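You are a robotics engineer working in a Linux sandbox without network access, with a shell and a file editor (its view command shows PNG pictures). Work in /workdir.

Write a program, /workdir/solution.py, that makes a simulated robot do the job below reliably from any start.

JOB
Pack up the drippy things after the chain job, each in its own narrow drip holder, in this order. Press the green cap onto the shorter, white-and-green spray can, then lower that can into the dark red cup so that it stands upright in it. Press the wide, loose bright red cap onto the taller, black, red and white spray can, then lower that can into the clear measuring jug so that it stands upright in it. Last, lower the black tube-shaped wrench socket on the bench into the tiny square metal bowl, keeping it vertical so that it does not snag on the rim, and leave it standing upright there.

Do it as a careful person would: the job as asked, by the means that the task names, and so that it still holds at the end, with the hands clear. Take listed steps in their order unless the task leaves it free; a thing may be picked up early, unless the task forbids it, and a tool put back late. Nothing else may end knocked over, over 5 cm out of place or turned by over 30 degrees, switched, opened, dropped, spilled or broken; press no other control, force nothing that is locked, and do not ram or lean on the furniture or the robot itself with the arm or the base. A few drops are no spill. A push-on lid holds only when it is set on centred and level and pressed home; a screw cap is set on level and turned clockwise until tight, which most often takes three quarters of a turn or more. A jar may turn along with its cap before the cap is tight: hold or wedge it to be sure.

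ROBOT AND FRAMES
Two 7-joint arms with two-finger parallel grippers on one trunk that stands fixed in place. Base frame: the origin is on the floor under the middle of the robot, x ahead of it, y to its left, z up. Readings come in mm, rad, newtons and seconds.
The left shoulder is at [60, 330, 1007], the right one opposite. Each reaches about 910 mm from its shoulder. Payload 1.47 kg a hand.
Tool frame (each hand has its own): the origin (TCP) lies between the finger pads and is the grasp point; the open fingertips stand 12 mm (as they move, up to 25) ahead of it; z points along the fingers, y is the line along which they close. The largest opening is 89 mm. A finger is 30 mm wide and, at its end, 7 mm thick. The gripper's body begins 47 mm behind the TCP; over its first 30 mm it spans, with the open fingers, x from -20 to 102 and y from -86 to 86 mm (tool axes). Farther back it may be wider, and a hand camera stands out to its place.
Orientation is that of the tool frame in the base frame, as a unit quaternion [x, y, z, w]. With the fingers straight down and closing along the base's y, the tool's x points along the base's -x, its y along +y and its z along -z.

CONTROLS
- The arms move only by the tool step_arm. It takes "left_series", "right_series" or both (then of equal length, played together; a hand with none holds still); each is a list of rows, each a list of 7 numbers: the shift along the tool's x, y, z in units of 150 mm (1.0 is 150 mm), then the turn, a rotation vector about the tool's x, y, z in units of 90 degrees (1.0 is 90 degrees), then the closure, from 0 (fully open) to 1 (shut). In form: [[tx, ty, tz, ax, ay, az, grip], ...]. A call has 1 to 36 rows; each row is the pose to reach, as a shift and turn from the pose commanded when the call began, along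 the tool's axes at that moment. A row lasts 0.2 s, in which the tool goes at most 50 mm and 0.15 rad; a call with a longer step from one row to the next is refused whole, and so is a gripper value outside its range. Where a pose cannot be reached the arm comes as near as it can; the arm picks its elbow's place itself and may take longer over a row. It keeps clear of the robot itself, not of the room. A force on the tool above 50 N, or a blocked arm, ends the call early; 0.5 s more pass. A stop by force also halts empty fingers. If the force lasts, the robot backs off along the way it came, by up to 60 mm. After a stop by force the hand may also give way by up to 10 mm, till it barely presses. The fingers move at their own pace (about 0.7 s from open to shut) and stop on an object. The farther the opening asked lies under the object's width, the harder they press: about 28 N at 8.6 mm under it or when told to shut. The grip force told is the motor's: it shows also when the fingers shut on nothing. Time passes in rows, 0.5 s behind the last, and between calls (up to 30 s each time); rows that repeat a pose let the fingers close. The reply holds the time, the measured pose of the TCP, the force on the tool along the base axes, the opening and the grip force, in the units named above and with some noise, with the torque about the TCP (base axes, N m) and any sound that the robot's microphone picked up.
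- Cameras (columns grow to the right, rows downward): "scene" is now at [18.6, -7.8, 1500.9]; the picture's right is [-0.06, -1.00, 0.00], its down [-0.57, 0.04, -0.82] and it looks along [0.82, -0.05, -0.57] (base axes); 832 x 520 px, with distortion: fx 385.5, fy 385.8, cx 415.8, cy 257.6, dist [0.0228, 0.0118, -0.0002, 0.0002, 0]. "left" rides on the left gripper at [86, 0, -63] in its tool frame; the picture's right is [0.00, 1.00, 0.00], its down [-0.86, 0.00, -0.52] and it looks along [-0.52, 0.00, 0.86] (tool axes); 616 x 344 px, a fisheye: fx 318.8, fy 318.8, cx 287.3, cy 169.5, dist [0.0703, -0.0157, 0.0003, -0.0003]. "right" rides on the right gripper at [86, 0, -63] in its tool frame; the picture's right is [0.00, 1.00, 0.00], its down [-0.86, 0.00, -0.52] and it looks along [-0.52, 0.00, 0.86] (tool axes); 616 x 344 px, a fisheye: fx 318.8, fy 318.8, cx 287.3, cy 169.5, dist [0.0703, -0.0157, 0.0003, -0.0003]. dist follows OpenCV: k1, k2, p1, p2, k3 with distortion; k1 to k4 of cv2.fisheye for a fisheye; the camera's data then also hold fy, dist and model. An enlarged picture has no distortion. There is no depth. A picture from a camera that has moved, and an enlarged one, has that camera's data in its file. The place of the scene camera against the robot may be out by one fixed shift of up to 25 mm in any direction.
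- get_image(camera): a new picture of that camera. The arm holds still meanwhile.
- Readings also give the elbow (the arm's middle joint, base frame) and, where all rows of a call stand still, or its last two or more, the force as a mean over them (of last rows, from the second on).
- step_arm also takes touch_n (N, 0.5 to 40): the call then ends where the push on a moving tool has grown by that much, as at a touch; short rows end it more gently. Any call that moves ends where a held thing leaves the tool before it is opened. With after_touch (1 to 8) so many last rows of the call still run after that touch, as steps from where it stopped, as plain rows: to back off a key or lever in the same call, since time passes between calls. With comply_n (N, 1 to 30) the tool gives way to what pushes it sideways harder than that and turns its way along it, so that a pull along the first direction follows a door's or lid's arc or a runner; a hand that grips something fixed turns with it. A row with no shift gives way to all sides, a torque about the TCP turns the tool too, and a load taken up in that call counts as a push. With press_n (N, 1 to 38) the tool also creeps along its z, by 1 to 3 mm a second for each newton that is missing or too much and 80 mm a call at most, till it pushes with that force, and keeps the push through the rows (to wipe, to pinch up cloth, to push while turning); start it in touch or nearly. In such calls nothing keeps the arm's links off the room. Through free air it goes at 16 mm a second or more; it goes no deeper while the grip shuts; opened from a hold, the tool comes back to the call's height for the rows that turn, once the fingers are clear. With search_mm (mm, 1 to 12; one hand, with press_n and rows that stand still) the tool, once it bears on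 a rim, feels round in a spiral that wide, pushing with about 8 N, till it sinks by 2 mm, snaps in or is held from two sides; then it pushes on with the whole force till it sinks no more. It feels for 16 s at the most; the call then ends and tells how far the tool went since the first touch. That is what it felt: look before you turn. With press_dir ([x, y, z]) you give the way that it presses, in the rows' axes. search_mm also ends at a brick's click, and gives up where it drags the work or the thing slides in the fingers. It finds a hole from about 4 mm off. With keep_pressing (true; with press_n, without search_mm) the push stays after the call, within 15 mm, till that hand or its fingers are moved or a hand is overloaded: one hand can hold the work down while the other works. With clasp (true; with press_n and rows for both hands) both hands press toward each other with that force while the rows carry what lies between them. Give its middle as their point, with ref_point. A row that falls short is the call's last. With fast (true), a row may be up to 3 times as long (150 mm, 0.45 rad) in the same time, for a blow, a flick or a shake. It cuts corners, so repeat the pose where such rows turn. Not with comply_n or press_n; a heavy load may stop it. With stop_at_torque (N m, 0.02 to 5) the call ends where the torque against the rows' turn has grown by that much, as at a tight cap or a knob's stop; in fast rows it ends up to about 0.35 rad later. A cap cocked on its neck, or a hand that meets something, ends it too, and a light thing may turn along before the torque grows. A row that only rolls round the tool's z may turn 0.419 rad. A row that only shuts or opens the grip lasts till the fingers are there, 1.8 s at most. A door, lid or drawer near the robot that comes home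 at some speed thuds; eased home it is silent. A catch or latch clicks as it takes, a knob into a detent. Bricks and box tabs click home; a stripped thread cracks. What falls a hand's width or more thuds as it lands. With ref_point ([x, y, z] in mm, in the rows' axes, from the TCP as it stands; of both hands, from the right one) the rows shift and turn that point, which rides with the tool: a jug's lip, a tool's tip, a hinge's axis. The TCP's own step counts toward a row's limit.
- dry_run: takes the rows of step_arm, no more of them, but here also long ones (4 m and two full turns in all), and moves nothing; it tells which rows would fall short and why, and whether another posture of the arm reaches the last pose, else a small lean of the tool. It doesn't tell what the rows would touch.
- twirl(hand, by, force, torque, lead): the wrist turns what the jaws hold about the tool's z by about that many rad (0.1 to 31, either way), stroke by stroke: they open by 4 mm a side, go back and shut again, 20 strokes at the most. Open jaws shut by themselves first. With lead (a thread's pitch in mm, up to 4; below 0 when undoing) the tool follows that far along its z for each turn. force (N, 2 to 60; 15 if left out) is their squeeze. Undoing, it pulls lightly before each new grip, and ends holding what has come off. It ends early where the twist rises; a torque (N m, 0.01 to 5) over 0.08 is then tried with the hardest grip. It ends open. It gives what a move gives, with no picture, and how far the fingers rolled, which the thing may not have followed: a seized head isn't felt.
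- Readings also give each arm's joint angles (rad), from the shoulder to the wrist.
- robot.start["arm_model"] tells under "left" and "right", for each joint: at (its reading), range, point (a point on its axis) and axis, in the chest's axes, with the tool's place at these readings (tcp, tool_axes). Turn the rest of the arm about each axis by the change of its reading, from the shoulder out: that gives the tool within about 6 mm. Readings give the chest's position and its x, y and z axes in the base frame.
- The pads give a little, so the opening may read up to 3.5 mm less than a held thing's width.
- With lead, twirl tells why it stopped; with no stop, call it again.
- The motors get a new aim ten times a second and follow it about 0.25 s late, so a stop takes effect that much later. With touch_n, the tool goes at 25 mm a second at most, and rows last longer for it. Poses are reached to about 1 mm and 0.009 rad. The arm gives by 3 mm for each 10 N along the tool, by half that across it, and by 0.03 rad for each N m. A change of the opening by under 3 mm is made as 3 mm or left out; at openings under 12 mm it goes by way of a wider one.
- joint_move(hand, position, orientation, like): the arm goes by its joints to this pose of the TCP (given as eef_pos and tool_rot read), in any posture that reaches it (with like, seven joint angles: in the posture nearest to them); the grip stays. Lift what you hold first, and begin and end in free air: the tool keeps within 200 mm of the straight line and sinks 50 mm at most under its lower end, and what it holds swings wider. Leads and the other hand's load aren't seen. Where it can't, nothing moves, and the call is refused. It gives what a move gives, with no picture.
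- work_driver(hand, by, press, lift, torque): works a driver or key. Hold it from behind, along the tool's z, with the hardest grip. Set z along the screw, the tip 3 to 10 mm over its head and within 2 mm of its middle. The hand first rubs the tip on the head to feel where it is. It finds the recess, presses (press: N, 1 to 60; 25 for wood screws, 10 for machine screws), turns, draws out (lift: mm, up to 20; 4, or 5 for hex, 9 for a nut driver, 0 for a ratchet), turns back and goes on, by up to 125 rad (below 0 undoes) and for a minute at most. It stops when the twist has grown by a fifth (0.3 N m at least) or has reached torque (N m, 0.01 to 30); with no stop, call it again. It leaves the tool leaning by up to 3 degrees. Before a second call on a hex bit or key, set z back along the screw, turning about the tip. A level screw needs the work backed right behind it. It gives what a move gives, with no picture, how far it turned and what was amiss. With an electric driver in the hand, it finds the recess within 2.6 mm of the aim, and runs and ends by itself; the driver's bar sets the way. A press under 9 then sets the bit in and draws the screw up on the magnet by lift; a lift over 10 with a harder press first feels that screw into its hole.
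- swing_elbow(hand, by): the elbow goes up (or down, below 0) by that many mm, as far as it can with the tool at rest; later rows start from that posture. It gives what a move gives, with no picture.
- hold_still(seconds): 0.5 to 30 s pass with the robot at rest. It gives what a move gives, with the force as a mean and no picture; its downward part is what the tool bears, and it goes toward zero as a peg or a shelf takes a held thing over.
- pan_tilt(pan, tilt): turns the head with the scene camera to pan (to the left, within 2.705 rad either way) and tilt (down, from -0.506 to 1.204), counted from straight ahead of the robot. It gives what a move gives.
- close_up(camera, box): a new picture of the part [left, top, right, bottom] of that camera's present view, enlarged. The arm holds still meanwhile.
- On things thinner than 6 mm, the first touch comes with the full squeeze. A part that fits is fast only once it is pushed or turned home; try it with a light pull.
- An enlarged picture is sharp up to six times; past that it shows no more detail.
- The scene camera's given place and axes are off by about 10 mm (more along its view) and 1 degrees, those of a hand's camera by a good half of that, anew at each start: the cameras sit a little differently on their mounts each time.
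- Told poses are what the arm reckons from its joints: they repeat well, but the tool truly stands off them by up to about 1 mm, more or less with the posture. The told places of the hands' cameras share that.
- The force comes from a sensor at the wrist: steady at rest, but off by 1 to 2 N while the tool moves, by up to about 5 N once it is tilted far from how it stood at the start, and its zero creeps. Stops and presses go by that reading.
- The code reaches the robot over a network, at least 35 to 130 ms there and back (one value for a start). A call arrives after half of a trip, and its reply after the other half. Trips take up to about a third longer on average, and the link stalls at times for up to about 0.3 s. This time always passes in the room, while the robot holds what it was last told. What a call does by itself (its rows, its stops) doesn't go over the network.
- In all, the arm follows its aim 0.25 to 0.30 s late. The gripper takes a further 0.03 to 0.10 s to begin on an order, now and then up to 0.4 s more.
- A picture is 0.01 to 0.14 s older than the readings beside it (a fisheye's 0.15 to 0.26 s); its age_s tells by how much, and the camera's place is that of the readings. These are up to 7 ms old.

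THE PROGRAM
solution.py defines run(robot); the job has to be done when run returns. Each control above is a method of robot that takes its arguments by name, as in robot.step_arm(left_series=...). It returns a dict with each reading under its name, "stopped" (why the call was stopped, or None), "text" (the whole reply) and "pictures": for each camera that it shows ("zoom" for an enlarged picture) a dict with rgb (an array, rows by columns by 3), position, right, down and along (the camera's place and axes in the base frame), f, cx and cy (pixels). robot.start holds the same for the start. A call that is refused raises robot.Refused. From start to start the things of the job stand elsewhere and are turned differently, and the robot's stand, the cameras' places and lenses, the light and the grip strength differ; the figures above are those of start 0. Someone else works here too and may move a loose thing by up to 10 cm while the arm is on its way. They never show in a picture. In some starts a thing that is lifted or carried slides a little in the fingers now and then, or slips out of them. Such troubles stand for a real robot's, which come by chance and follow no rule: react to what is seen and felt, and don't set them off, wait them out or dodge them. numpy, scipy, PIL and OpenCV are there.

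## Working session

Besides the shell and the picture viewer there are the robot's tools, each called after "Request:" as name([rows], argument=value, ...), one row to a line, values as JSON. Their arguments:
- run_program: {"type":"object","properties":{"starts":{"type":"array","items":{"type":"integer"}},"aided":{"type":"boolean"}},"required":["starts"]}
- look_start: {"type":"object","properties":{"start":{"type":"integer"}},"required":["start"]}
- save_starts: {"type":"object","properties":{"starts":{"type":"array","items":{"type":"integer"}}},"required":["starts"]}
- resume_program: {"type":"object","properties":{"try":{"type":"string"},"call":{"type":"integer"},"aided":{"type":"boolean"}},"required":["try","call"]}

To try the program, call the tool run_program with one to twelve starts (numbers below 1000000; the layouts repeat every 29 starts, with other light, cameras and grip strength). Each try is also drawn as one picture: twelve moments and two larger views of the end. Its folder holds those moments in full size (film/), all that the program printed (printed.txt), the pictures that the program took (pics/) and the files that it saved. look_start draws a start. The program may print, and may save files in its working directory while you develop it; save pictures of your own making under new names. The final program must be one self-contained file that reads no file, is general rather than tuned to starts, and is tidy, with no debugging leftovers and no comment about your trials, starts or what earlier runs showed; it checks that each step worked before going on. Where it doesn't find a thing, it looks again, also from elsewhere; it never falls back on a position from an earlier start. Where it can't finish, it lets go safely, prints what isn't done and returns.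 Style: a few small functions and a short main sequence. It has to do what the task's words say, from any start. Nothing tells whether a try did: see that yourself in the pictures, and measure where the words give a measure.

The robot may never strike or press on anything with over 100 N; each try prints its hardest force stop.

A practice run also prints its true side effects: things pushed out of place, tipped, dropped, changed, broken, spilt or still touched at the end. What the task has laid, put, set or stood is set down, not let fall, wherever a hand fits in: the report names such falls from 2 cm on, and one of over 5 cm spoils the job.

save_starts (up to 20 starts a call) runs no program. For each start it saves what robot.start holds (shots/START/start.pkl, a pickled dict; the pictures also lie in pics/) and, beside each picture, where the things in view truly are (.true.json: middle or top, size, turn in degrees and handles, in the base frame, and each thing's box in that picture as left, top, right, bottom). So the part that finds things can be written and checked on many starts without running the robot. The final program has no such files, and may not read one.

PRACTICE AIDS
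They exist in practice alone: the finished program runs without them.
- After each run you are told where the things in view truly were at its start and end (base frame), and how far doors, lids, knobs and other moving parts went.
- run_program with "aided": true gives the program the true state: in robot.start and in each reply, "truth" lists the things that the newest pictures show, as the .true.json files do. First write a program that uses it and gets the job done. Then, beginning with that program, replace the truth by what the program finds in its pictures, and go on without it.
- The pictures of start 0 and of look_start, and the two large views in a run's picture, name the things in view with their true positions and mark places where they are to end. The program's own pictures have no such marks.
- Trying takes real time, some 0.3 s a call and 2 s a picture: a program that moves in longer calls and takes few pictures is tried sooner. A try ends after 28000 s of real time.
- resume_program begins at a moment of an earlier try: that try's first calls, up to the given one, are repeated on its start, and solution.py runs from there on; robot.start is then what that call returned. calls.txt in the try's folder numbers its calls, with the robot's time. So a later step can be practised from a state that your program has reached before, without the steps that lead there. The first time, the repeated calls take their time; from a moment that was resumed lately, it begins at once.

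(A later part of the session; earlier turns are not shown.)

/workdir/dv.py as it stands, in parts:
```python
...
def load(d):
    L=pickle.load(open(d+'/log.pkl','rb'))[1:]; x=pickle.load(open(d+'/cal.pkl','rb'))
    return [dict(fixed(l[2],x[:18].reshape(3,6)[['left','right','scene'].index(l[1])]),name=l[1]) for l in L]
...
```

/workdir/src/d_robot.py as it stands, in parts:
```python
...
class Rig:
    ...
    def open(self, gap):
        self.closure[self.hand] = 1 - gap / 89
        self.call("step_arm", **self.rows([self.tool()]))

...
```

Request:
run_program(starts=[1,2,3,4,5,6], aided=true)

```text
start 1: the program ran to its end; ended at 276 s after 207 calls; force stops 0; side effects: none; picture: runs/009_start1/film.png
truly, at the start (base frame, mm): chain lube can middle [528.0, 186.0, 901.0], turned 47.0 degrees; dark red parts cup middle [790.0, 124.0, 843.0], turned 39.0 degrees; spray can middle [601.0, -278.0, 909.0], turned 154.0 degrees; measuring jug middle [634.0, -129.0, 892.0], turned -21.0 degrees; extra-large impact socket middle [632.0, 246.0, 840.0], turned 60.0 degrees; float bowl middle [681.0, 25.0, 832.0], turned -115.0 degrees
truly, at the end (base frame, mm): chain lube can middle [790.0, 124.0, 905.0], turned 43.0 degrees; dark red parts cup middle [791.0, 124.0, 843.0], turned 39.0 degrees; spray can middle [617.0, -125.0, 913.0], turned 171.0 degrees; measuring jug middle [634.0, -129.0, 892.0], turned -21.0 degrees; extra-large impact socket middle [681.0, 25.0, 844.0], turned 43.0 degrees; float bowl middle [681.0, 25.0, 832.0], turned -115.0 degrees
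truly, parts that move: left workbench drawer slides from 0 (shut) to 545 (open) mm: 0 at the start, 0 to 0 on the way, 0 at the end; right workbench drawer slides from 0 (shut) to 545 (open) mm: 0 at the start, 0 to 0 on the way, 0 at the end

start 2: the program ran to its end; ended at 285 s after 216 calls; force stops 0; side effects: none; picture: runs/009_start2/film.png
truly, at the start (base frame, mm): chain lube can middle [678.0, 142.0, 901.0], turned 93.0 degrees; dark red parts cup middle [838.0, 90.0, 843.0], turned 134.0 degrees; spray can middle [639.0, -520.0, 909.0], turned 51.0 degrees; measuring jug middle [567.0, -153.0, 892.0], turned -20.0 degrees; extra-large impact socket middle [502.0, 112.0, 840.0], turned 66.0 degrees; float bowl middle [695.0, 59.0, 832.0], turned -31.0 degrees; lid middle [590.0, -370.0, 846.0], turned 0.0 degrees
truly, at the end (base frame, mm): chain lube can middle [836.0, 90.0, 905.0], turned 87.0 degrees; dark red parts cup middle [838.0, 90.0, 843.0], turned 134.0 degrees; spray can middle [552.0, -145.0, 913.0], turned 92.0 degrees; measuring jug middle [567.0, -153.0, 892.0], turned -20.0 degrees; extra-large impact socket middle [693.0, 59.0, 844.0], turned 72.0 degrees; float bowl middle [695.0, 59.0, 832.0], turned -31.0 degrees
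truly, parts that move: right workbench drawer slides from 0 (shut) to 545 (open) mm: 0 at the start, 0 to 0 on the way, 0 at the end; left workbench drawer slides from 0 (shut) to 545 (open) mm: 0 at the start, 0 to 0 on the way, 0 at the end

start 3: the program ran to its end; ended at 137 s after 99 calls; force stops 0; side effects: lubricant can/cap is still touched; picture: runs/009_start3/film.png
truly, at the start (base frame, mm): chain lube can middle [669.0, 206.0, 901.0], turned -76.0 degrees; dark red parts cup middle [882.0, 78.0, 843.0], turned 148.0 degrees; spray can middle [594.0, -176.0, 909.0], turned -139.0 degrees; measuring jug middle [662.0, 68.0, 892.0], turned -9.0 degrees; extra-large impact socket middle [586.0, -37.0, 840.0], turned 94.0 degrees; float bowl middle [748.0, -195.0, 832.0], turned -11.0 degrees
truly, at the end (base frame, mm): chain lube can middle [608.0, 244.0, 946.0], turned -96.0 degrees; dark red parts cup middle [882.0, 78.0, 843.0], turned 148.0 degrees; spray can middle [594.0, -176.0, 909.0], turned -139.0 degrees; measuring jug middle [662.0, 68.0, 892.0], turned -9.0 degrees; extra-large impact socket middle [586.0, -37.0, 840.0], turned 94.0 degrees; float bowl middle [748.0, -195.0, 832.0], turned -11.0 degrees; lid middle [606.0, 244.0, 1018.0], turned -48.0 degrees; friction disc middle [878.0, 291.0, 828.0], turned 26.0 degrees; friction disc middle [878.0, 293.0, 825.0], turned 13.0 degrees; friction disc middle [878.0, 295.0, 822.0], turned 0.0 degrees; left workbench drawer middle [821.0, 368.0, 678.0], slid to 0.0 (shut 0.0, open 545.0)
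truly, parts that move: left workbench drawer slides from 0 (shut) to 545 (open) mm: 0 at the start, 0 to 0 on the way, 0 at the end
the green cap has not snapped on
the short can is not where it was
the short can is not where it was
not done green cap

start 4: the program ran to its end; ended at 280 s after 212 calls; force stops 0; side effects: bag socket is still touched; picture: runs/009_start4/film.png
truly, at the start (base frame, mm): chain lube can middle [502.0, 111.0, 901.0], turned 133.0 degrees; dark red parts cup middle [841.0, 133.0, 843.0], turned 94.0 degrees; spray can middle [543.0, -230.0, 909.0], turned 0.0 degrees; measuring jug middle [672.0, -154.0, 892.0], turned 88.0 degrees; extra-large impact socket middle [665.0, 208.0, 840.0], turned 108.0 degrees; float bowl middle [525.0, -142.0, 832.0], turned -112.0 degrees
truly, at the end (base frame, mm): chain lube can middle [837.0, 132.0, 905.0], turned 145.0 degrees; dark red parts cup middle [841.0, 133.0, 843.0], turned 94.0 degrees; spray can middle [670.0, -173.0, 913.0], turned -6.0 degrees; measuring jug middle [672.0, -154.0, 892.0], turned 88.0 degrees; extra-large impact socket middle [521.0, -144.0, 888.0], turned 82.0 degrees; float bowl middle [525.0, -142.0, 832.0], turned -112.0 degrees; lid middle [670.0, -173.0, 997.0], turned 19.0 degrees; yellow wire brush middle [843.0, -89.0, 830.0], turned -8.0 degrees; green nylon brush middle [848.0, -134.0, 830.0], turned 1.0 degrees; wash tray middle [868.0, -305.0, 847.0], turned 90.0 degrees; right workbench drawer middle [771.0, -327.0, 678.0], slid to 0.0 (shut 0.0, open 545.0); lid middle [837.0, 132.0, 977.0], turned -28.0 degrees
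truly, parts that move: right workbench drawer slides from 0 (shut) to 545 (open) mm: 0 at the start, 0 to 0 on the way, 0 at the end; left workbench drawer slides from 0 (shut) to 545 (open) mm: 0 at the start, 0 to 0 on the way, 0 at the end
the green cap did not go down to its seat (8 mm off)
the socket did not go down to its seat (-8 mm off)
no free way
no free way
not done socket

start 5: the program ran to its end; ended at 140 s after 102 calls; force stops 0; side effects: red cup was pushed out of place; lubricant can/cap is still touched; picture: runs/009_start5/film.png
truly, at the start (base frame, mm): chain lube can middle [649.0, 153.0, 901.0], turned -177.0 degrees; dark red parts cup middle [688.0, 43.0, 843.0], turned 101.0 degrees; spray can middle [643.0, -524.0, 909.0], turned -127.0 degrees; measuring jug middle [574.0, -123.0, 892.0], turned -90.0 degrees; extra-large impact socket middle [574.0, 152.0, 840.0], turned -63.0 degrees; float bowl middle [620.0, 230.0, 832.0], turned 132.0 degrees
truly, at the end (base frame, mm): chain lube can middle [771.0, 8.0, 912.0], turned 173.0 degrees; dark red parts cup middle [838.0, -32.0, 843.0], turned 94.0 degrees; spray can middle [643.0, -524.0, 909.0], turned -127.0 degrees; measuring jug middle [574.0, -123.0, 892.0], turned -90.0 degrees; extra-large impact socket middle [574.0, 152.0, 840.0], turned -63.0 degrees; float bowl middle [620.0, 230.0, 832.0], turned 132.0 degrees; lid middle [767.0, 6.0, 984.0], turned -35.0 degrees; yellow wire brush middle [843.0, -89.0, 830.0], turned -8.0 degrees; green nylon brush middle [848.0, -134.0, 830.0], turned 1.0 degrees; clutch hub middle [968.0, 20.0, 837.0], turned 0.0 degrees; oil dish middle [1028.0, -120.0, 838.0], turned 0.0 degrees; friction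 disc middle [828.0, 291.0, 828.0], turned 26.0 degrees; friction disc middle [828.0, 293.0, 825.0], turned 13.0 degrees; friction disc middle [828.0, 295.0, 822.0], turned 0.0 degrees; wash tray middle [868.0, -305.0, 847.0], turned 90.0 degrees; clutch spring middle [1103.0, -13.0, 835.0], turned 0.0 degrees
truly, parts that move: right workbench drawer slides from 0 (shut) to 545 (open) mm: 0 at the start, 0 to 0 on the way, 0 at the end; left workbench drawer slides from 0 (shut) to 545 (open) mm: 0 at the start, 0 to 0 on the way, 0 at the end
the cup has been moved
the cup has been moved
no way to bring the short can to the cup
not done short can

start 6: the program ran to its end; ended at 125 s after 81 calls; force stops 0; side effects: none; picture: runs/009_start6/film.png
truly, at the start (base frame, mm): chain lube can middle [701.0, 431.0, 901.0], turned 57.0 degrees; dark red parts cup middle [694.0, 109.0, 843.0], turned -63.0 degrees; spray can middle [676.0, -478.0, 909.0], turned 20.0 degrees; measuring jug middle [608.0, -119.0, 892.0], turned 137.0 degrees; extra-large impact socket middle [664.0, 353.0, 840.0], turned -158.0 degrees; float bowl middle [577.0, 137.0, 832.0], turned 56.0 degrees
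truly, at the end (base frame, mm): chain lube can middle [702.0, 431.0, 901.0], turned 57.0 degrees; dark red parts cup middle [694.0, 109.0, 843.0], turned -63.0 degrees; spray can middle [676.0, -478.0, 909.0], turned 20.0 degrees; measuring jug middle [608.0, -119.0, 892.0], turned 137.0 degrees; extra-large impact socket middle [664.0, 353.0, 840.0], turned -158.0 degrees; float bowl middle [577.0, 137.0, 832.0], turned 56.0 degrees; lid middle [682.0, 425.0, 972.0], turned -6.0 degrees; friction disc middle [828.0, 291.0, 828.0], turned 26.0 degrees; friction disc middle [828.0, 293.0, 825.0], turned 13.0 degrees; friction disc middle [828.0, 295.0, 822.0], turned 0.0 degrees; red rag middle [878.0, 520.0, 823.0], its own corners [[782.0, 386.0, 821.0], [1000.0, 420.0, 821.0], [971.0, 654.0, 821.0], [748.0, 623.0, 821.0]], 99% lying open; left workbench drawer middle [771.0, 368.0, 678.0], slid to 0.0 (shut 0.0, open 545.0); cross screwdriver middle [838.0, 720.0, 835.0], turned 3.0 degrees; clutch basket middle [988.0, 305.0, 840.0], turned 0.0 degrees; lid middle [590.0, -370.0, 846.0], turned 0.0 degrees
truly, parts that move: right workbench drawer slides from 0 (shut) to 545 (open) mm: 0 at the start, 0 to 0 on the way, 0 at the end; left workbench drawer slides from 0 (shut) to 545 (open) mm: 0 at the start, 0 to 0 on the way, 0 at the end
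the green cap is not on its can
the green cap is not where it was
the green cap is not where it was
not done green cap
```

```bash
cd /workdir && for s in 3 6; do echo == $s; cut -c1-230 runs/009_start$s/log.txt; done
```

```text
== 3
[33] find green cap True [650.0, 351.2, 820.0] [0.15, 0.01] err [-0.0, 1.2, 0.0] truetilt 0
[33] find red cap True [639.3, -371.1, 820.0] [0.19, 0.02] err [-0.7, -1.1, -0.5] truetilt 0
[33] find cup True [882.0, 78.4, 820.0] [0.21] err [-0.0, 0.4, -0.5] truetilt 0
[33] find tall can True [594.2, -176.2, 820.0] [0.12, 0.03, 0.02, 0.01] err [0.2, -0.2, 0.5] truetilt 0
[33] find short can True [669.0, 206.2, 820.0] [0.14, 0.02, 0.02, 0.02] err [-0.0, 0.2, 0.0] truetilt 0
[33] find socket True [586.4, -37.0, 820.0] [0.02, 0.23, 0.08, 0.07] err [0.4, -0.0, 0.0] truetilt 0
[33] find bowl True [748.3, -195.1, 820.0] [0.0, 0.2, 0.19, 0.1] err [0.3, -0.1, 0.0] truetilt 0
[33] find jug True [648.4, 68.9, 820.0] [0.14, 0.14, 0.14, 0.13] err [0.7, -1.4, 0.5] truetilt 0
[34] plan green cap left lean 30.0 yaw -1.5
[39] find green cap True [650.4, 348.8, 820.0] [0.15, 0.15] err [0.4, -1.2, 0.0] truetilt 0
[43] find green cap True [647.5, 348.6, 820.0] [0.15, 0.14] err [-2.5, -1.4, 0.0] truetilt 0
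[51] hold green cap [0.19] grip [-1.8, -0.1, 29.8] tilt 0.3 err [-0.8, 1.6, 0.4] truetilt 0
[51] find short can True [668.7, 206.0, 820.0] [0.13, 0.13, 0.03, 0.02] err [-0.3, -0.0, 0.0] truetilt 0
[55] hold green cap [0.24] grip [-1.5, 0.0, 33.6] tilt 0.3 err [-1.4, 0.8, -3.3] truetilt 0
[55] find short can True [671.4, 206.8, 820.0] [0.18, 0.17, 0.04, 0.03] err [2.4, 0.8, 0.0] truetilt 0
[59] step_arm t 96.0 left [669.6, 207.4, 982.6] F [0.0, -0.4, -2.5] gap 65.9   the force on the tool changed by as much as was asked; the  snap []
[65] step_arm t 103.6 left [673.9, 206.2, 1023.6] F [0.1, -0.3, 1.0] gap 0.0   the force on the tool changed by as much as was asked; the   []
[66] step_arm t 105.1 left [674.2, 206.1, 1023.3] F [-2.0, 0.6, 8.1] gap 0.0 8   []
[67] step_arm t 106.7 left [673.8, 206.2, 1023.1] F [-1.2, -0.2, 12.4] gap 0.0 13   []
[68] step_arm t 108.2 left [673.6, 206.3, 1022.9] F [-1.3, 0.1, 17.5] gap 0.0 18   []
[69] step_arm t 109.8 left [673.4, 206.4, 1022.9] F [-1.1, 0.0, 23.1] gap 0.0 23   []
[70] step_arm t 111.3 left [673.4, 206.3, 1022.8] F [-2.7, 0.5, 27.6] gap 0.0 28   []
[71] step_arm t 112.9 left [672.9, 206.2, 1022.8] F [-0.4, -0.2, 33.1] gap 0.0 33   []
[72] step_arm t 114.5 left [672.9, 206.2, 1022.8] F [-2.8, 0.6, 38.1] gap 0.0 38   []
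[73] TROUBLE the green cap has not snapped on
[74] plan green cap left lean 30.0 yaw -10.0
[79] find green cap True [672.7, 206.0, 950.0] [0.19, 0.06, 0.04, 0.04] err [0.7, 1.0, 0.0] truetilt 0
[83] find green cap True [670.6, 206.2, 950.0] [0.17, 0.08, 0.07, 0.05] err [-1.4, 1.2, 0.0] truetilt 0
[94] hold green cap [0.22] grip [-0.0, 0.1, 29.4] tilt 1.1 err [-1.2, 1.7, 0.7] truetilt 0
[94] find short can False [671.4, 206.8, 820.0] [0.02, 0.07, 0.02, 0.01] err [64.4, -37.2, -46.0] truetilt 0
[94] TROUBLE the short can is not where it was
[99] hold green cap [0.22] grip [0.1, 0.2, 29.6] tilt 0.1 err [-1.3, 1.4, 0.6] truetilt 1
[99] find short can False [671.4, 206.8, 820.0] [0.01, 0.03] err [63.4, -37.2, -45.0] truetilt 1
[99] TROUBLE the short can is not where it was
[99] cpu 30
== 6
[33] find green cap True [599.3, 350.0, 820.0] [0.16] err [-0.7, -0.0, 0.0] truetilt 0
[33] find red cap True [589.6, -371.1, 820.0] [0.19] err [-0.4, -1.1, -0.5] truetilt 0
[33] find cup True [693.7, 108.5, 820.0] [0.24] err [-0.3, -0.5, -0.5] truetilt 0
[33] find tall can True [675.9, -478.5, 820.0] [0.15, 0.02, 0.02, 0.01] err [-0.1, -0.5, 0.5] truetilt 0
[33] find short can True [700.4, 430.1, 820.0] [0.17, 0.02, 0.01, 0.01] err [-0.6, -0.9, 0.0] truetilt 0
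[33] find socket True [663.8, 352.2, 820.0] [0.21, 0.07, 0.04, 0.04] err [-0.2, -0.8, 0.0] truetilt 0
[33] find bowl True [576.9, 136.3, 820.0] [0.16, 0.21, 0.21, 0.04] err [-0.1, -0.7, 0.0] truetilt 0
[33] find jug True [619.7, -130.1, 820.0] [0.12, 0.17, 0.13, 0.13] err [1.1, -1.2, 0.5] truetilt 0
[34] plan green cap left lean 30.0 yaw 5.5
[39] find green cap True [599.8, 347.2, 820.0] [0.15, 0.15] err [-0.2, -2.8, 0.0] truetilt 0
[43] find green cap True [598.5, 349.4, 820.0] [0.15, 0.15] err [-1.5, -0.6, 0.0] truetilt 0
[54] hold green cap [0.29] grip [-0.9, 0.1, 29.1] tilt 0.8 err [-1.6, -0.6, 1.5] truetilt 0
[54] find short can True [700.6, 430.0, 820.0] [0.21, 0.2, 0.05, 0.04] err [-0.4, -1.0, 0.0] truetilt 0
[58] hold green cap [0.36] grip [-1.2, 0.3, 29.2] tilt 0.6 err [-1.2, -1.7, 1.0] truetilt 1
[58] find short can True [703.2, 431.4, 820.0] [0.2, 0.2, 0.04] err [2.2, 0.4, 0.0] truetilt 0
[62] step_arm t 107.2 left [701.8, 431.3, 983.7] F [-0.2, -0.4, -0.5] gap 65.5   the force on the tool changed by as much as was asked; the   []
[69] TROUBLE the green cap is not on its can
[70] plan green cap left lean 30.0 yaw 10.0
[75] find green cap False [703.2, 431.4, 950.0] [0.06, 0.04, 0.04, 0.04] err [21.2, 6.4, 1.0] truetilt 29
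[75] TROUBLE the green cap is not where it was
[76] plan green cap left lean 30.0 yaw 10.0
[81] find green cap False [703.2, 431.4, 950.0] [0.04, 0.05, 0.04, 0.04] err [21.2, 6.4, 1.0] truetilt 29
[81] TROUBLE the green cap is not where it was
[81] cpu 34
```

```bash
cd /workdir && for s in 4 5; do echo == $s; cut -c1-200 runs/009_start$s/log.txt | grep -v 'step_arm t.* \(8\|13\|18\) ' ; done
```

```text
== 4
[33] find green cap True [599.2, 350.7, 820.0] [0.17] err [-0.8, 0.7, 0.0] truetilt 0
[33] find red cap True [588.7, -370.1, 820.0] [0.19] err [-1.3, -0.1, -0.5] truetilt 0
[33] find cup True [839.8, 133.4, 820.0] [0.24] err [-1.2, 0.4, -0.5] truetilt 0
[33] find tall can True [542.8, -229.8, 820.0] [0.13, 0.04, 0.03, 0.03] err [-0.2, 0.2, 0.5] truetilt 0
[33] find short can True [501.2, 111.5, 820.0] [0.01, 0.16, 0.04, 0.02] err [-0.8, 0.5, 0.0] truetilt 0
[33] find socket True [664.3, 208.2, 820.0] [0.27, 0.1, 0.06, 0.04] err [-0.7, 0.2, 0.0] truetilt 0
[33] find bowl True [524.5, -141.0, 820.0] [0.19, 0.19, 0.14, 0.02] err [-0.5, 1.0, 0.0] truetilt 0
[33] find jug True [670.9, -169.8, 820.0] [0.12, 0.13, 0.13, 0.12] err [-0.6, -1.3, 0.5] truetilt 0
[34] plan green cap left lean 30.0 yaw 3.7
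[39] find green cap True [599.1, 348.3, 820.0] [0.14, 0.13] err [-0.9, -1.7, 0.0] truetilt 0
[43] find green cap True [596.7, 347.0, 820.0] [0.14, 0.13] err [-3.3, -3.0, 0.0] truetilt 0
[51] hold green cap [0.16] grip [0.5, 0.4, 28.3] tilt 1.7 err [-3.6, 3.6, 3.3] truetilt 0
[51] find short can True [500.4, 111.3, 820.0] [0.1, 0.11, 0.02] err [-1.6, 0.3, 0.0] truetilt 0
[55] hold green cap [0.18] grip [0.6, 0.3, 31.6] tilt 1.1 err [-3.6, 3.9, -0.7] truetilt 1
[55] find short can True [502.6, 111.6, 820.0] [0.13, 0.05, 0.03] err [0.6, 0.6, 0.0] truetilt 0
[59] step_arm t 100.9 left [504.1, 111.1, 989.7] F [-0.8, 0.9, 1.5] gap 65.6   the force on the tool changed by as much as was asked; the   []
[60] TROUBLE the green cap did not go down to its seat (8 mm off)
[65] hold green cap [0.17] grip [0.0, -0.2, 29.6] tilt 0.1 err [-3.7, 3.5, 1.5] truetilt 1
[65] find short can True [500.7, 111.2, 820.0] [0.11, 0.1, 0.02] err [-1.3, 0.2, 0.0] truetilt 0
[69] hold green cap [0.18] grip [-0.3, -0.4, 31.6] tilt 0.3 err [-2.7, 4.3, -0.6] truetilt 1
[69] find short can True [502.7, 111.7, 820.0] [0.18, 0.04, 0.02] err [0.7, 0.7, 0.0] truetilt 0
[72] step_arm t 113.0 left [502.7, 111.8, 986.9] F [-0.3, 0.7, 0.9] gap 65.6   the force on the tool changed by as much as was asked; the   []
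[78] step_arm t 120.2 left [504.8, 110.5, 1026.1] F [0.2, 0.1, 1.0] gap 0.0   the force on the tool changed by as much as was asked; the   []
[82] step_arm t 126.5 left [504.1, 110.3, 1024.3] F [-4.3, 1.3, 23.1] gap 0.0 23  snap []
[84] plan short can left lean 38.0 yaw -22.4
[89] find short can True [502.7, 111.3, 820.0] [0.19, 0.21, 0.07] err [0.7, 0.3, 0.0] truetilt 0
[93] find short can True [502.7, 111.4, 820.0] [0.22, 0.22] err [0.7, 0.4, 0.0] truetilt 0
[102] hold short can [0.24] grip [-1.7, -1.1, 153.6] tilt 0.7 err [2.7, 1.2, -1.8] truetilt 1
[102] find cup True [840.5, 132.7, 820.0] [0.22, 0.22, 0.06] err [-0.5, -0.3, -0.5] truetilt 0
[106] hold short can [0.22] grip [-1.7, -1.1, 153.3] tilt 0.4 err [2.4, 1.0, -0.9] truetilt 1
[106] find cup True [839.9, 133.0, 820.0] [0.26, 0.04] err [-1.1, -0.0, -0.5] truetilt 0
[108] step_arm t 154.8 left [838.2, 133.1, 976.9] F [0.7, 0.1, -1.9] gap 65.6   the force on the tool changed by as much as was asked; the   []
[113] find short can True [835.3, 132.3, 824.0] [0.16, 0.17, 0.09] err [-1.7, 0.3, 0.0] truetilt 0
[114] plan red cap right lean 23.0 yaw -3.3
[120] find red cap True [589.9, -369.4, 820.0] [0.21, 0.18] err [-0.1, 0.6, -0.5] truetilt 0
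[124] find red cap True [588.9, -370.6, 820.0] [0.15, 0.14] err [-1.1, -0.6, -0.5] truetilt 0
[134] hold red cap [0.28] grip [-0.9, 0.5, 29.6] tilt 0.2 err [-0.5, -0.3, -0.3] truetilt 0
[134] find tall can True [542.7, -230.0, 820.0] [0.16, 0.19, 0.04, 0.03] err [-0.3, -0.0, 0.5] truetilt 0
[138] hold red cap [0.29] grip [-0.9, 0.4, 29.6] tilt 0.6 err [-0.7, 0.1, 0.4] truetilt 0
[138] find tall can True [541.1, -229.2, 820.0] [0.14, 0.1, 0.03, 0.02] err [-1.9, 0.8, 0.5] truetilt 0
[140] step_arm t 196.4 right [540.2, -228.5, 999.4] F [-0.3, 1.4, -0.6] gap 66.0   the force on the tool changed by as much as was asked; the   []
[148] step_arm t 204.9 right [543.9, -228.7, 1048.1] F [-0.1, 0.5, 0.2] gap 0.0   the force on the tool changed by as much as was asked; the   []
[152] step_arm t 211.2 right [543.2, -228.9, 1046.3] F [-2.4, -0.6, 22.1] gap 0.0 23  snap []
[154] plan tall can right lean 30.0 yaw 17.4
[159] find tall can True [543.5, -226.8, 820.0] [0.16, 0.24] err [1.5, 0.2, 0.5] truetilt 0
[163] find tall can True [542.3, -226.2, 820.0] [0.22, 0.21] err [0.3, 0.8, 0.5] truetilt 0
[171] hold tall can [0.15] grip [-1.6, -1.0, 174.4] tilt 0.2 err [0.5, 1.4, -0.9] truetilt 1
[171] find jug True [671.7, -167.6, 820.0] [0.15, 0.17, 0.16, 0.16] err [0.3, 0.9, 0.5] truetilt 0
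[175] hold tall can [0.15] grip [-1.3, -0.8, 174.3] tilt 0.4 err [-0.5, 1.4, -0.8] truetilt 1
[175] find jug True [670.5, -169.7, 820.0] [0.14, 0.14, 0.14, 0.13] err [-1.0, -1.3, 0.5] truetilt 0
[178] step_arm t 244.5 right [669.0, -171.3, 998.1] F [0.4, 0.4, -2.6] gap 65.6   the force on the tool changed by as much as was asked; the   []
[183] find tall can True [675.3, -173.9, 820.0] [0.16, 0.21, 0.17, 0.05] err [5.3, -0.9, -3.5] truetilt 0
[184] plan socket right lean 30.0 yaw 45.6
[189] find socket True [663.9, 207.9, 820.0] [0.27, 0.27] err [-1.1, -0.1, 0.0] truetilt 0
[193] find socket True [664.5, 207.9, 820.0] [0.27, 0.27] err [-0.5, -0.1, 0.0] truetilt 0
[201] hold socket [0.35] grip [-3.5, -1.5, 53.4] tilt 0.3 err [0.1, 0.5, -0.5] truetilt 1
[201] find bowl True [524.8, -141.0, 820.0] [0.08, 0.18, 0.1, 0.06] err [-0.2, 1.0, 0.0] truetilt 0
[205] hold socket [0.15] grip [-6.2, -2.5, 61.3] tilt 3.8 err [-0.4, -0.1, -8.2] truetilt 1
[205] find bowl True [522.7, -143.1, 820.0] [0.16, 0.18, 0.15, 0.08] err [-2.3, -1.1, 0.0] truetilt 0
[209] step_arm t 278.4 right [516.5, -144.2, 876.4] F [-0.1, 0.3, -0.9] gap 28.0   the force on the tool changed by as much as was asked; the   []
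[210] TROUBLE the socket did not go down to its seat (-8 mm off)
[211] TROUBLE no free way
[212] TROUBLE no free way
[212] cpu 42
== 5
[33] find green cap True [600.5, 350.0, 820.0] [0.18] err [0.5, 0.0, 0.0] truetilt 0
[33] find red cap True [589.9, -371.7, 820.0] [0.18, 0.03] err [-0.1, -1.7, -0.5] truetilt 0
[33] find cup True [688.7, 42.0, 820.0] [0.21] err [0.7, -1.0, -0.5] truetilt 0
[33] find tall can True [643.5, -525.4, 820.0] [0.13, 0.02, 0.02, 0.02] err [0.5, -1.4, 0.5] truetilt 0
[33] find short can True [649.2, 152.3, 820.0] [0.15, 0.03, 0.03, 0.02] err [0.2, -0.7, 0.0] truetilt 0
[33] find socket True [574.7, 151.3, 820.0] [0.24, 0.04, 0.04, 0.04] err [0.7, -0.7, 0.0] truetilt 0
[33] find bowl True [620.9, 229.3, 820.0] [0.08, 0.17, 0.17, 0.04] err [0.9, -0.7, 0.0] truetilt 0
[33] find jug True [575.5, -108.2, 820.0] [0.12, 0.17, 0.12, 0.12] err [1.5, 0.3, 0.5] truetilt 0
[34] plan green cap left lean 30.0 yaw 5.0
[39] find green cap True [600.6, 347.6, 820.0] [0.15, 0.16] err [0.6, -2.4, 0.0] truetilt 0
[43] find green cap True [600.2, 350.1, 820.0] [0.11, 0.12] err [0.2, 0.1, 0.0] truetilt 0
[52] hold green cap [0.28] grip [0.7, 0.2, 29.4] tilt 0.1 err [-0.3, -0.2, 1.5] truetilt 0
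[52] find short can True [648.8, 152.3, 820.0] [0.15, 0.14, 0.04, 0.03] err [-0.2, -0.7, 0.0] truetilt 0
[56] hold green cap [0.23] grip [0.4, 0.4, 29.5] tilt 0.3 err [-1.3, -0.5, 1.8] truetilt 0
[56] find short can True [648.7, 151.9, 820.0] [0.17, 0.18, 0.03, 0.01] err [-0.3, -1.1, 0.0] truetilt 0
[60] step_arm t 98.7 left [648.8, 152.3, 982.1] F [-0.1, 1.1, 0.6] gap 65.5   the force on the tool changed by as much as was asked; the   []
[66] step_arm t 106.2 left [651.5, 150.7, 1025.2] F [-0.1, 0.5, 0.5] gap 0.0   the force on the tool changed by as much as was asked; the   []
[71] dry right hand would fall short: r row 28: the arm would meet the other arm; short by 21.0 mm and 0.017 rad; another posture 
[72] plan short can left lean 30.0 yaw -14.4
[77] find short can True [651.2, 152.6, 820.0] [0.19, 0.17] err [2.2, -0.4, 0.0] truetilt 0
[81] find short can True [648.5, 152.3, 820.0] [0.15, 0.16, 0.05] err [-0.5, -0.7, 0.0] truetilt 0
[89] hold short can [0.18] grip [0.6, 3.6, 146.2] tilt 3.2 err [-5.1, -3.0, 48.6] truetilt 3
[89] find cup True [688.4, 41.6, 820.0] [0.28, 0.27] err [0.4, -1.4, -0.5] truetilt 0
[93] hold short can [0.14] grip [0.5, 2.9, 145.2] tilt 2.0 err [-7.3, -2.3, 49.9] truetilt 3
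[93] find cup True [764.9, 4.9, 820.0] [0.0, 0.25] err [0.9, -1.1, -0.5] truetilt 0
[93] TROUBLE the cup has been moved
[98] hold short can [0.16] grip [0.6, 2.9, 146.7] tilt 1.6 err [-7.5, -1.5, 48.1] truetilt 5
[98] find cup True [764.9, 4.9, 820.0] [0.26, 0.25] err [0.9, -1.1, -0.5] truetilt 0
[102] hold short can [0.1] grip [1.1, 3.0, 149.4] tilt 0.1 err [-6.3, -2.0, 45.2] truetilt 3
[102] find cup True [839.0, -33.6, 820.0] [-0.01, 0.25, 0.02] err [1.0, -1.6, -0.5] truetilt 0
[102] TROUBLE the cup has been moved
[102] TROUBLE no way to bring the short can to the cup
[102] cpu 32
```

View /workdir/runs/009_start5/film.png

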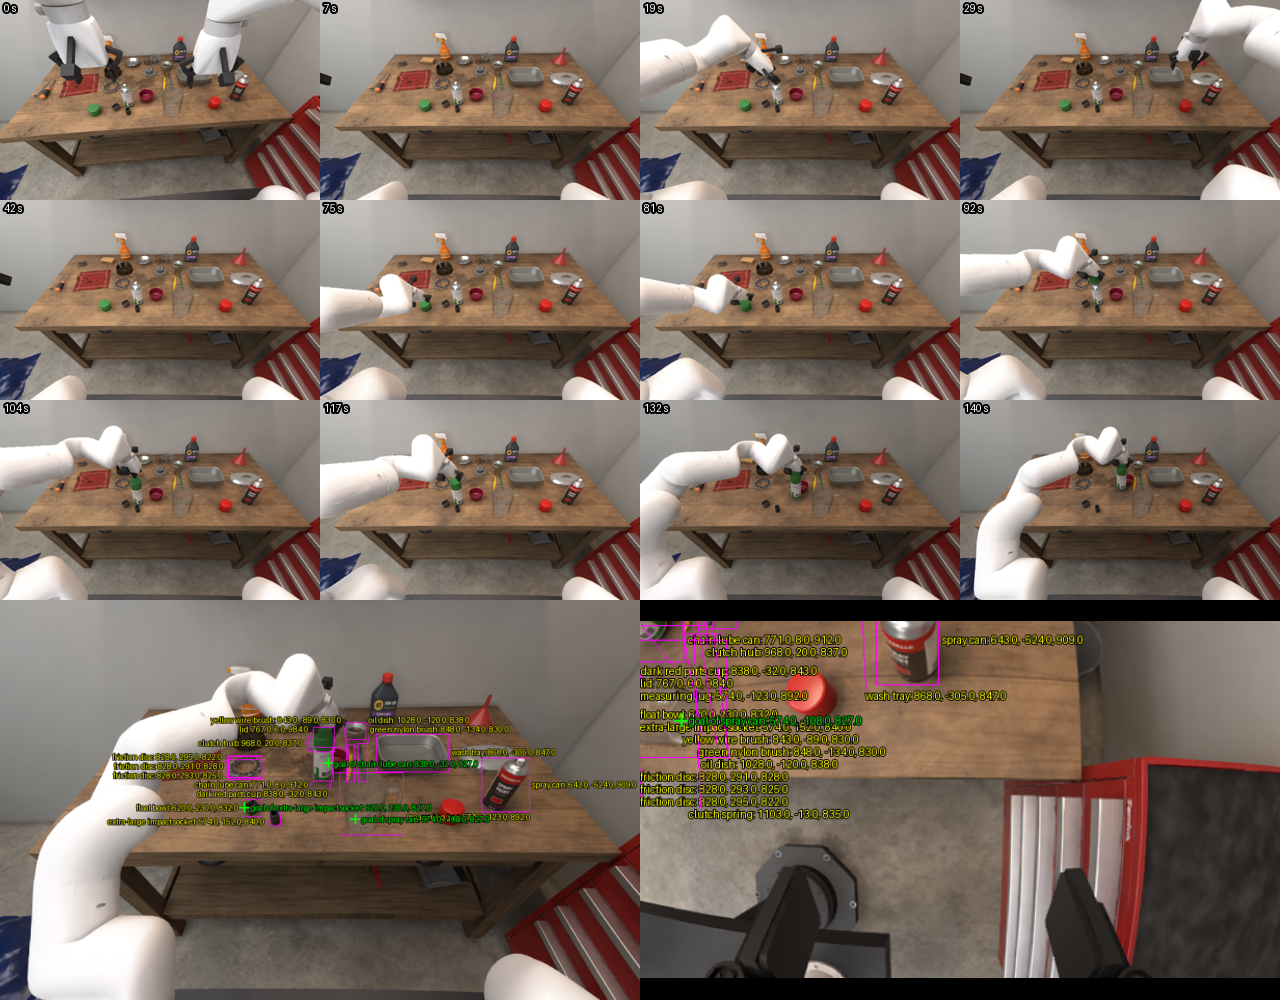

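```bash
cd /workdir && ls runs/009_start5/pics | tail -30 | tr '\n' ' '; echo; sed -n 72,103p runs/009_start5/calls.txt | cut -c1-150; cat > show.py <<'EOF'
import sys, pickle, numpy as np
d, a, b = sys.argv[1], int(sys.argv[2]), int(sys.argv[3])
st, rec = pickle.load(open(f'runs/{d}/rec.pkl','rb'))
for i,(n,k,o) in enumerate(rec,1):
    if a<=i<=b:
        h = 'right' if any('right' in str(x) for x in list(k)+[k.get('hand',''),k.get('camera','')]) else 'left' if any('left' in str(x) for x in list(k)+[k.get('hand',''),k.get('camera','')]) else h if 'h' in dir() else 'left'
        s = k.get(h+'_series')
        print(i, n, o.get('clock'), h[0], len(s) if s else '', o.get(h+'_eef_pos'), 'F', o.get(h+'_ft_force'), 'M', o.get(h+'_moment'), 'gap', o.get(h+'_finger_gap'), o.get(h+'_grasp_force'), o.get('heard',''), (o.get('stopped') or '')[-40:])
EOF
python3 show.py 009_start5 64 102
```

```text
063_zoom.json 063_zoom.png 067_left.json 067_left.png 068_zoom.json 068_zoom.png 092_left.json 092_left.png 093_zoom.json 093_zoom.png 096_left.json 096_left.png 097_zoom.json 097_zoom.png 105_left.json 105_left.png 106_zoom.json 106_zoom.png 110_left.json 110_left.png 111_zoom.json 111_zoom.png 115_left.json 115_left.png 116_zoom.json 116_zoom.png 120_left.json 120_left.png 121_zoom.json 121_zoom.png 
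72 113.6 s dry_run
73 115.0 s step_arm
74 116.5 s step_arm
75 117.5 s hold_still
76 117.5 s get_image
77 117.6 s close_up
78 119.5 s step_arm
79 120.6 s hold_still
80 120.6 s get_image
81 120.7 s close_up
82 121.7 s step_arm
83 124.6 s step_arm
84 126.2 s step_arm
85 126.3 s dry_run
86 128.5 s step_arm
87 129.5 s hold_still
88 129.6 s get_image
89 129.6 s close_up
90 132.1 s step_arm
91 133.1 s hold_still
92 133.1 s get_image
93 133.2 s close_up
94 133.6 s dry_run
95 135.0 s step_arm
96 136.0 s hold_still
97 136.1 s get_image
98 136.1 s close_up
99 138.5 s step_arm
100 139.5 s hold_still
101 139.6 s get_image
102 139.6 s close_up
64 step_arm 104.0 l 4 [651.0, 151.8, 1038.6] F [0.1, 0.2, -0.1] M [-0.02, -0.01, -0.01] gap 0.0 20.4  
65 step_arm 104.8 l 1 [651.2, 151.0, 1031.4] F [0.3, 0.4, 0.3] M [-0.05, 0.04, -0.02] gap 0.0 20.3  
66 step_arm 106.2 l 5 [651.5, 150.7, 1025.2] F [-0.1, 0.5, 0.5] M [-0.02, -0.01, 0.0] gap 0.0 21.4  row's line, as far along as the tool got
67 step_arm 107.8 l 5 [651.9, 150.3, 1024.8] F [-1.5, 1.4, 8.1] M [0.03, 0.08, -0.01] gap 0.0 20.9  
68 step_arm 109.4 l 5 [651.4, 150.9, 1024.2] F [-1.0, 1.2, 12.8] M [-0.02, 0.08, -0.02] gap 0.0 20.8  
69 step_arm 111.0 l 5 [650.8, 151.4, 1023.4] F [-0.5, 1.8, 17.7] M [0.01, 0.15, -0.03] gap 0.0 21.0 snap 
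70 step_arm 112.8 l 6 [649.5, 152.2, 1060.3] F [-0.2, 0.6, -0.7] M [-0.08, -0.07, -0.03] gap 0.0 20.3  
71 dry_run None r 36 None F None M None gap None None  
72 dry_run None l 15 None F None M None gap None None  
73 step_arm 115.0 l 1 [649.6, 152.0, 1060.6] F [-0.2, 0.4, -0.5] M [-0.05, -0.07, -0.02] gap 81.5 0.1  
74 step_arm 116.5 l 4 [609.4, 162.0, 1050.8] F [0.3, 0.8, 0.0] M [-0.09, 0.02, -0.06] gap 81.5 0.1  
75 hold_still 117.5 l  [609.7, 162.0, 1050.9] F [0.3, 0.7, -0.3] M [-0.08, 0.0, -0.05] gap 81.5 0.0  
76 get_image None l  None F None M None gap None None  
77 close_up None l  None F None M None gap None None  
78 step_arm 119.5 l 6 [650.7, 152.6, 1029.7] F [0.5, 0.4, -0.2] M [-0.05, 0.02, -0.04] gap 81.5 0.0  
79 hold_still 120.6 l  [650.8, 152.6, 1029.8] F [0.6, 0.6, -0.2] M [-0.08, 0.04, -0.05] gap 81.5 0.0  
80 get_image None l  None F None M None gap None None  
81 close_up None l  None F None M None gap None None  
82 step_arm 121.7 l 1 [648.3, 152.8, 1029.6] F [0.7, 0.6, -0.2] M [-0.06, 0.05, -0.05] gap 81.5 0.1  
83 step_arm 124.6 l 6 [647.7, 152.1, 970.5] F [0.5, 0.7, 0.0] M [-0.08, 0.04, -0.05] gap 81.5 0.0  
84 step_arm 126.2 l 1 [647.8, 152.4, 970.6] F [0.2, 0.9, 0.0] M [-0.09, 0.0, -0.03] gap 65.2 26.8  
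85 dry_run None l 8 None F None M None gap None None  
86 step_arm 128.5 l 8 [591.6, 77.5, 1029.6] F [0.5, 0.8, -3.2] M [-0.11, 0.02, -0.06] gap 64.7 26.1  
87 hold_still 129.5 l  [591.7, 77.7, 1029.5] F [0.4, 0.7, -3.3] M [-0.1, 0.0, -0.05] gap 64.7 26.2  
88 get_image None l  None F None M None gap None None  
89 close_up None l  None F None M None gap None None  
90 step_arm 132.1 l 7 [692.0, 40.1, 1025.7] F [0.2, 0.7, -3.1] M [-0.07, 0.01, -0.04] gap 64.7 26.1  
91 hold_still 133.1 l  [691.7, 39.9, 1026.0] F [0.1, 0.6, -3.0] M [-0.07, -0.01, -0.04] gap 64.7 26.5  
92 get_image None l  None F None M None gap None None  
93 close_up None l  None F None M None gap None None  
94 dry_run None l 8 None F None M None gap None None  
95 step_arm 135.0 l 4 [653.3, 46.4, 1024.7] F [0.4, 0.8, -3.2] M [-0.1, 0.04, -0.06] gap 64.7 26.2  
96 hold_still 136.0 l  [653.5, 46.3, 1024.8] F [0.6, 0.7, -3.1] M [-0.08, 0.07, -0.06] gap 64.7 26.8  
97 get_image None l  None F None M None gap None None  
98 close_up None l  None F None M None gap None None  
99 step_arm 138.5 l 8 [767.8, 4.5, 1025.3] F [0.3, 0.8, -3.4] M [-0.1, -0.01, -0.05] gap 64.7 26.0  
100 hold_still 139.5 l  [767.7, 4.7, 1025.6] F [0.2, 0.6, -3.6] M [-0.09, -0.03, -0.04] gap 64.7 26.0  
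101 get_image None l  None F None M None gap None None  
102 close_up None l  None F None M None gap None None  
```

```bash
cd /workdir && cat > mont.py <<'EOF'
import sys, cv2, numpy as np
d=sys.argv[1]; names=sys.argv[2:]
ims=[]
for n in names:
    im=cv2.imread(f'runs/{d}/pics/{n}.png'); im=cv2.resize(im,(640,int(im.shape[0]*640/im.shape[1])))
    im=np.vstack([im,np.zeros((400-im.shape[0],640,3),np.uint8)]) if im.shape[0]<400 else im[:400]
    cv2.putText(im,n,(5,18),0,0.6,(0,255,255),2); ims.append(im)
if len(ims)%2: ims.append(ims[0]*0)
cv2.imwrite('my/m.png',np.vstack([np.hstack(ims[i:i+2]) for i in range(0,len(ims),2)]))
EOF
python3 mont.py 009_start5 096_left 097_zoom 105_left 106_zoom 110_left 111_zoom
```

```text
(no output)
```

View /workdir/my/m.png

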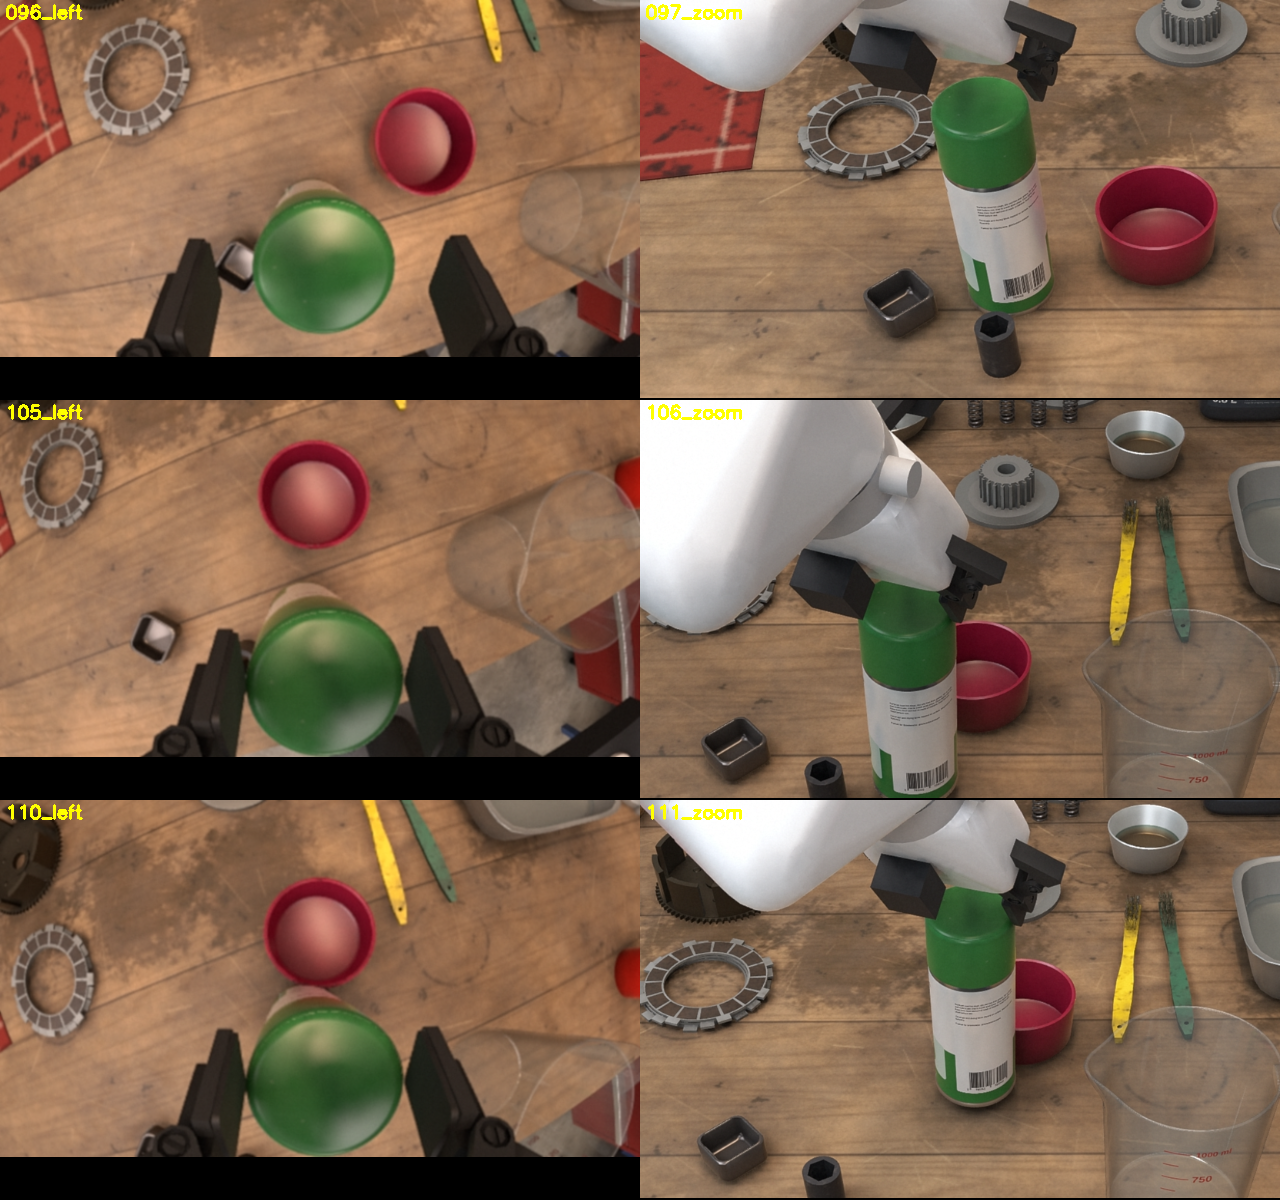

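```bash
cd /workdir && python3 show.py 009_start6 56 76; ls runs/009_start6/pics | grep png | tail -12 | tr '\n' ' '; python3 show.py 009_start4 195 212;  ls runs/009_start4/pics | grep png | tail -8 | tr '\n' ' '
```

```text
56 hold_still 101.9 l  [699.5, 429.5, 1025.2] F [-0.3, -0.3, -0.5] M [0.03, -0.06, 0.06] gap 65.5 27.8  
57 get_image None l  None F None M None gap None None  
58 close_up None l  None F None M None gap None None  
59 step_arm 103.1 l 1 [701.8, 431.5, 1017.9] F [-0.2, -0.2, -0.1] M [0.0, -0.02, 0.05] gap 65.5 27.4  
60 step_arm 104.0 l 1 [702.6, 431.8, 1018.7] F [-0.5, 0.0, -0.5] M [-0.01, -0.1, 0.03] gap 65.5 27.6  
61 step_arm 104.8 l 1 [701.7, 431.8, 1017.7] F [-0.5, 0.0, -0.3] M [-0.01, -0.08, 0.04] gap 65.5 28.0  
62 step_arm 107.2 l 6 [701.8, 431.3, 983.7] F [-0.2, -0.4, -0.5] M [0.03, -0.05, 0.06] gap 65.5 27.6  row's line, as far along as the tool got
63 step_arm 108.3 l 1 [701.9, 431.3, 983.8] F [-0.2, -0.3, -0.3] M [0.02, -0.05, 0.05] gap 81.5 0.1  
64 step_arm 109.8 l 4 [701.7, 431.4, 1031.1] F [-0.3, 0.0, 0.1] M [-0.03, -0.03, 0.03] gap 81.5 0.1  
65 step_arm 111.2 l 1 [702.5, 431.6, 1031.4] F [0.6, 0.0, 0.7] M [-0.01, -0.04, 0.04] gap 0.0 20.5  
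66 step_arm 112.7 l 4 [704.6, 432.6, 1038.2] F [-0.1, 0.0, 0.4] M [-0.02, 0.01, 0.02] gap 0.0 21.2  
67 step_arm 113.6 l 1 [706.0, 431.3, 1031.8] F [-0.2, -0.2, 0.1] M [0.01, -0.03, 0.04] gap 0.0 21.3  
68 step_arm 114.4 l 1 [705.1, 432.0, 1031.1] F [0.2, -0.6, 0.9] M [0.02, -0.09, 0.04] gap 0.0 21.5  
69 step_arm 115.9 l 4 [706.2, 431.9, 1015.1] F [0.2, -0.1, 1.7] M [0.02, -0.09, 0.03] gap 0.0 20.9  
70 dry_run None l 9 None F None M None gap None None  
71 step_arm 118.3 l 1 [706.0, 432.1, 1014.8] F [-0.5, -0.4, 0.3] M [0.04, -0.05, 0.05] gap 82.1 0.0  
72 step_arm 120.0 l 5 [663.3, 424.1, 1060.1] F [-0.2, 0.1, -0.6] M [-0.03, -0.07, 0.03] gap 82.1 0.1  
73 hold_still 121.0 l  [663.5, 424.2, 1060.3] F [-0.2, -0.2, -0.3] M [0.01, -0.05, 0.05] gap 82.1 0.1  
74 get_image None l  None F None M None gap None None  
75 close_up None l  None F None M None gap None None  
76 dry_run None l 11 None F None M None gap None None  
047_left.png 048_zoom.png 051_left.png 052_zoom.png 065_left.png 066_zoom.png 069_left.png 070_zoom.png 089_left.png 090_zoom.png 096_left.png 097_zoom.png 195 step_arm 262.3 r 1 [662.7, 205.5, 873.1] F [0.0, -0.1, -0.1] M [-0.03, -0.04, -0.03] gap 28.0 27.2  
196 dry_run None r 19 None F None M None gap None None  
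197 step_arm 267.2 r 21 [446.0, -167.9, 920.9] F [0.1, 0.2, -1.2] M [-0.02, -0.01, -0.02] gap 28.0 26.8  
198 step_arm 268.0 r 1 [448.7, -168.8, 918.1] F [-0.2, 0.4, -1.2] M [-0.05, -0.05, -0.04] gap 28.0 26.9  
199 hold_still 269.1 r  [448.6, -168.7, 917.9] F [-0.1, 0.4, -1.1] M [-0.06, -0.03, -0.04] gap 28.0 27.1  
200 get_image None r  None F None M None gap None None  
201 close_up None r  None F None M None gap None None  
202 step_arm 271.4 r 6 [520.9, -142.4, 918.7] F [-0.3, 0.5, -1.3] M [-0.06, -0.06, -0.05] gap 28.0 27.2  
203 hold_still 272.4 r  [520.8, -142.3, 918.4] F [-0.3, 0.4, -1.0] M [-0.06, -0.05, -0.04] gap 28.0 26.7  
204 get_image None r  None F None M None gap None None  
205 close_up None r  None F None M None gap None None  
206 step_arm 273.5 r 1 [517.1, -145.9, 912.6] F [0.0, 0.1, -1.2] M [-0.02, -0.02, -0.02] gap 28.0 27.0  
207 step_arm 274.2 r 1 [515.9, -144.5, 912.4] F [-0.1, 0.2, -1.2] M [-0.02, -0.04, -0.02] gap 28.0 27.5  
208 step_arm 275.0 r 1 [517.1, -146.0, 913.5] F [0.2, 0.2, -0.9] M [-0.04, 0.02, -0.03] gap 28.0 27.0  
209 step_arm 278.4 r 5 [516.5, -144.2, 876.4] F [-0.1, 0.3, -0.9] M [-0.05, -0.01, -0.03] gap 28.0 27.2  row's line, as far along as the tool got
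210 step_arm 279.9 r 5 [515.5, -146.3, 920.7] F [0.0, 0.2, -1.2] M [-0.03, -0.03, -0.03] gap 28.0 27.2  
211 dry_run None r 5 None F None M None gap None None  
212 dry_run None r 5 None F None M None gap None None  
216_right.png 217_zoom.png 220_right.png 221_zoom.png 229_right.png 230_zoom.png 233_right.png 234_zoom.png 
```

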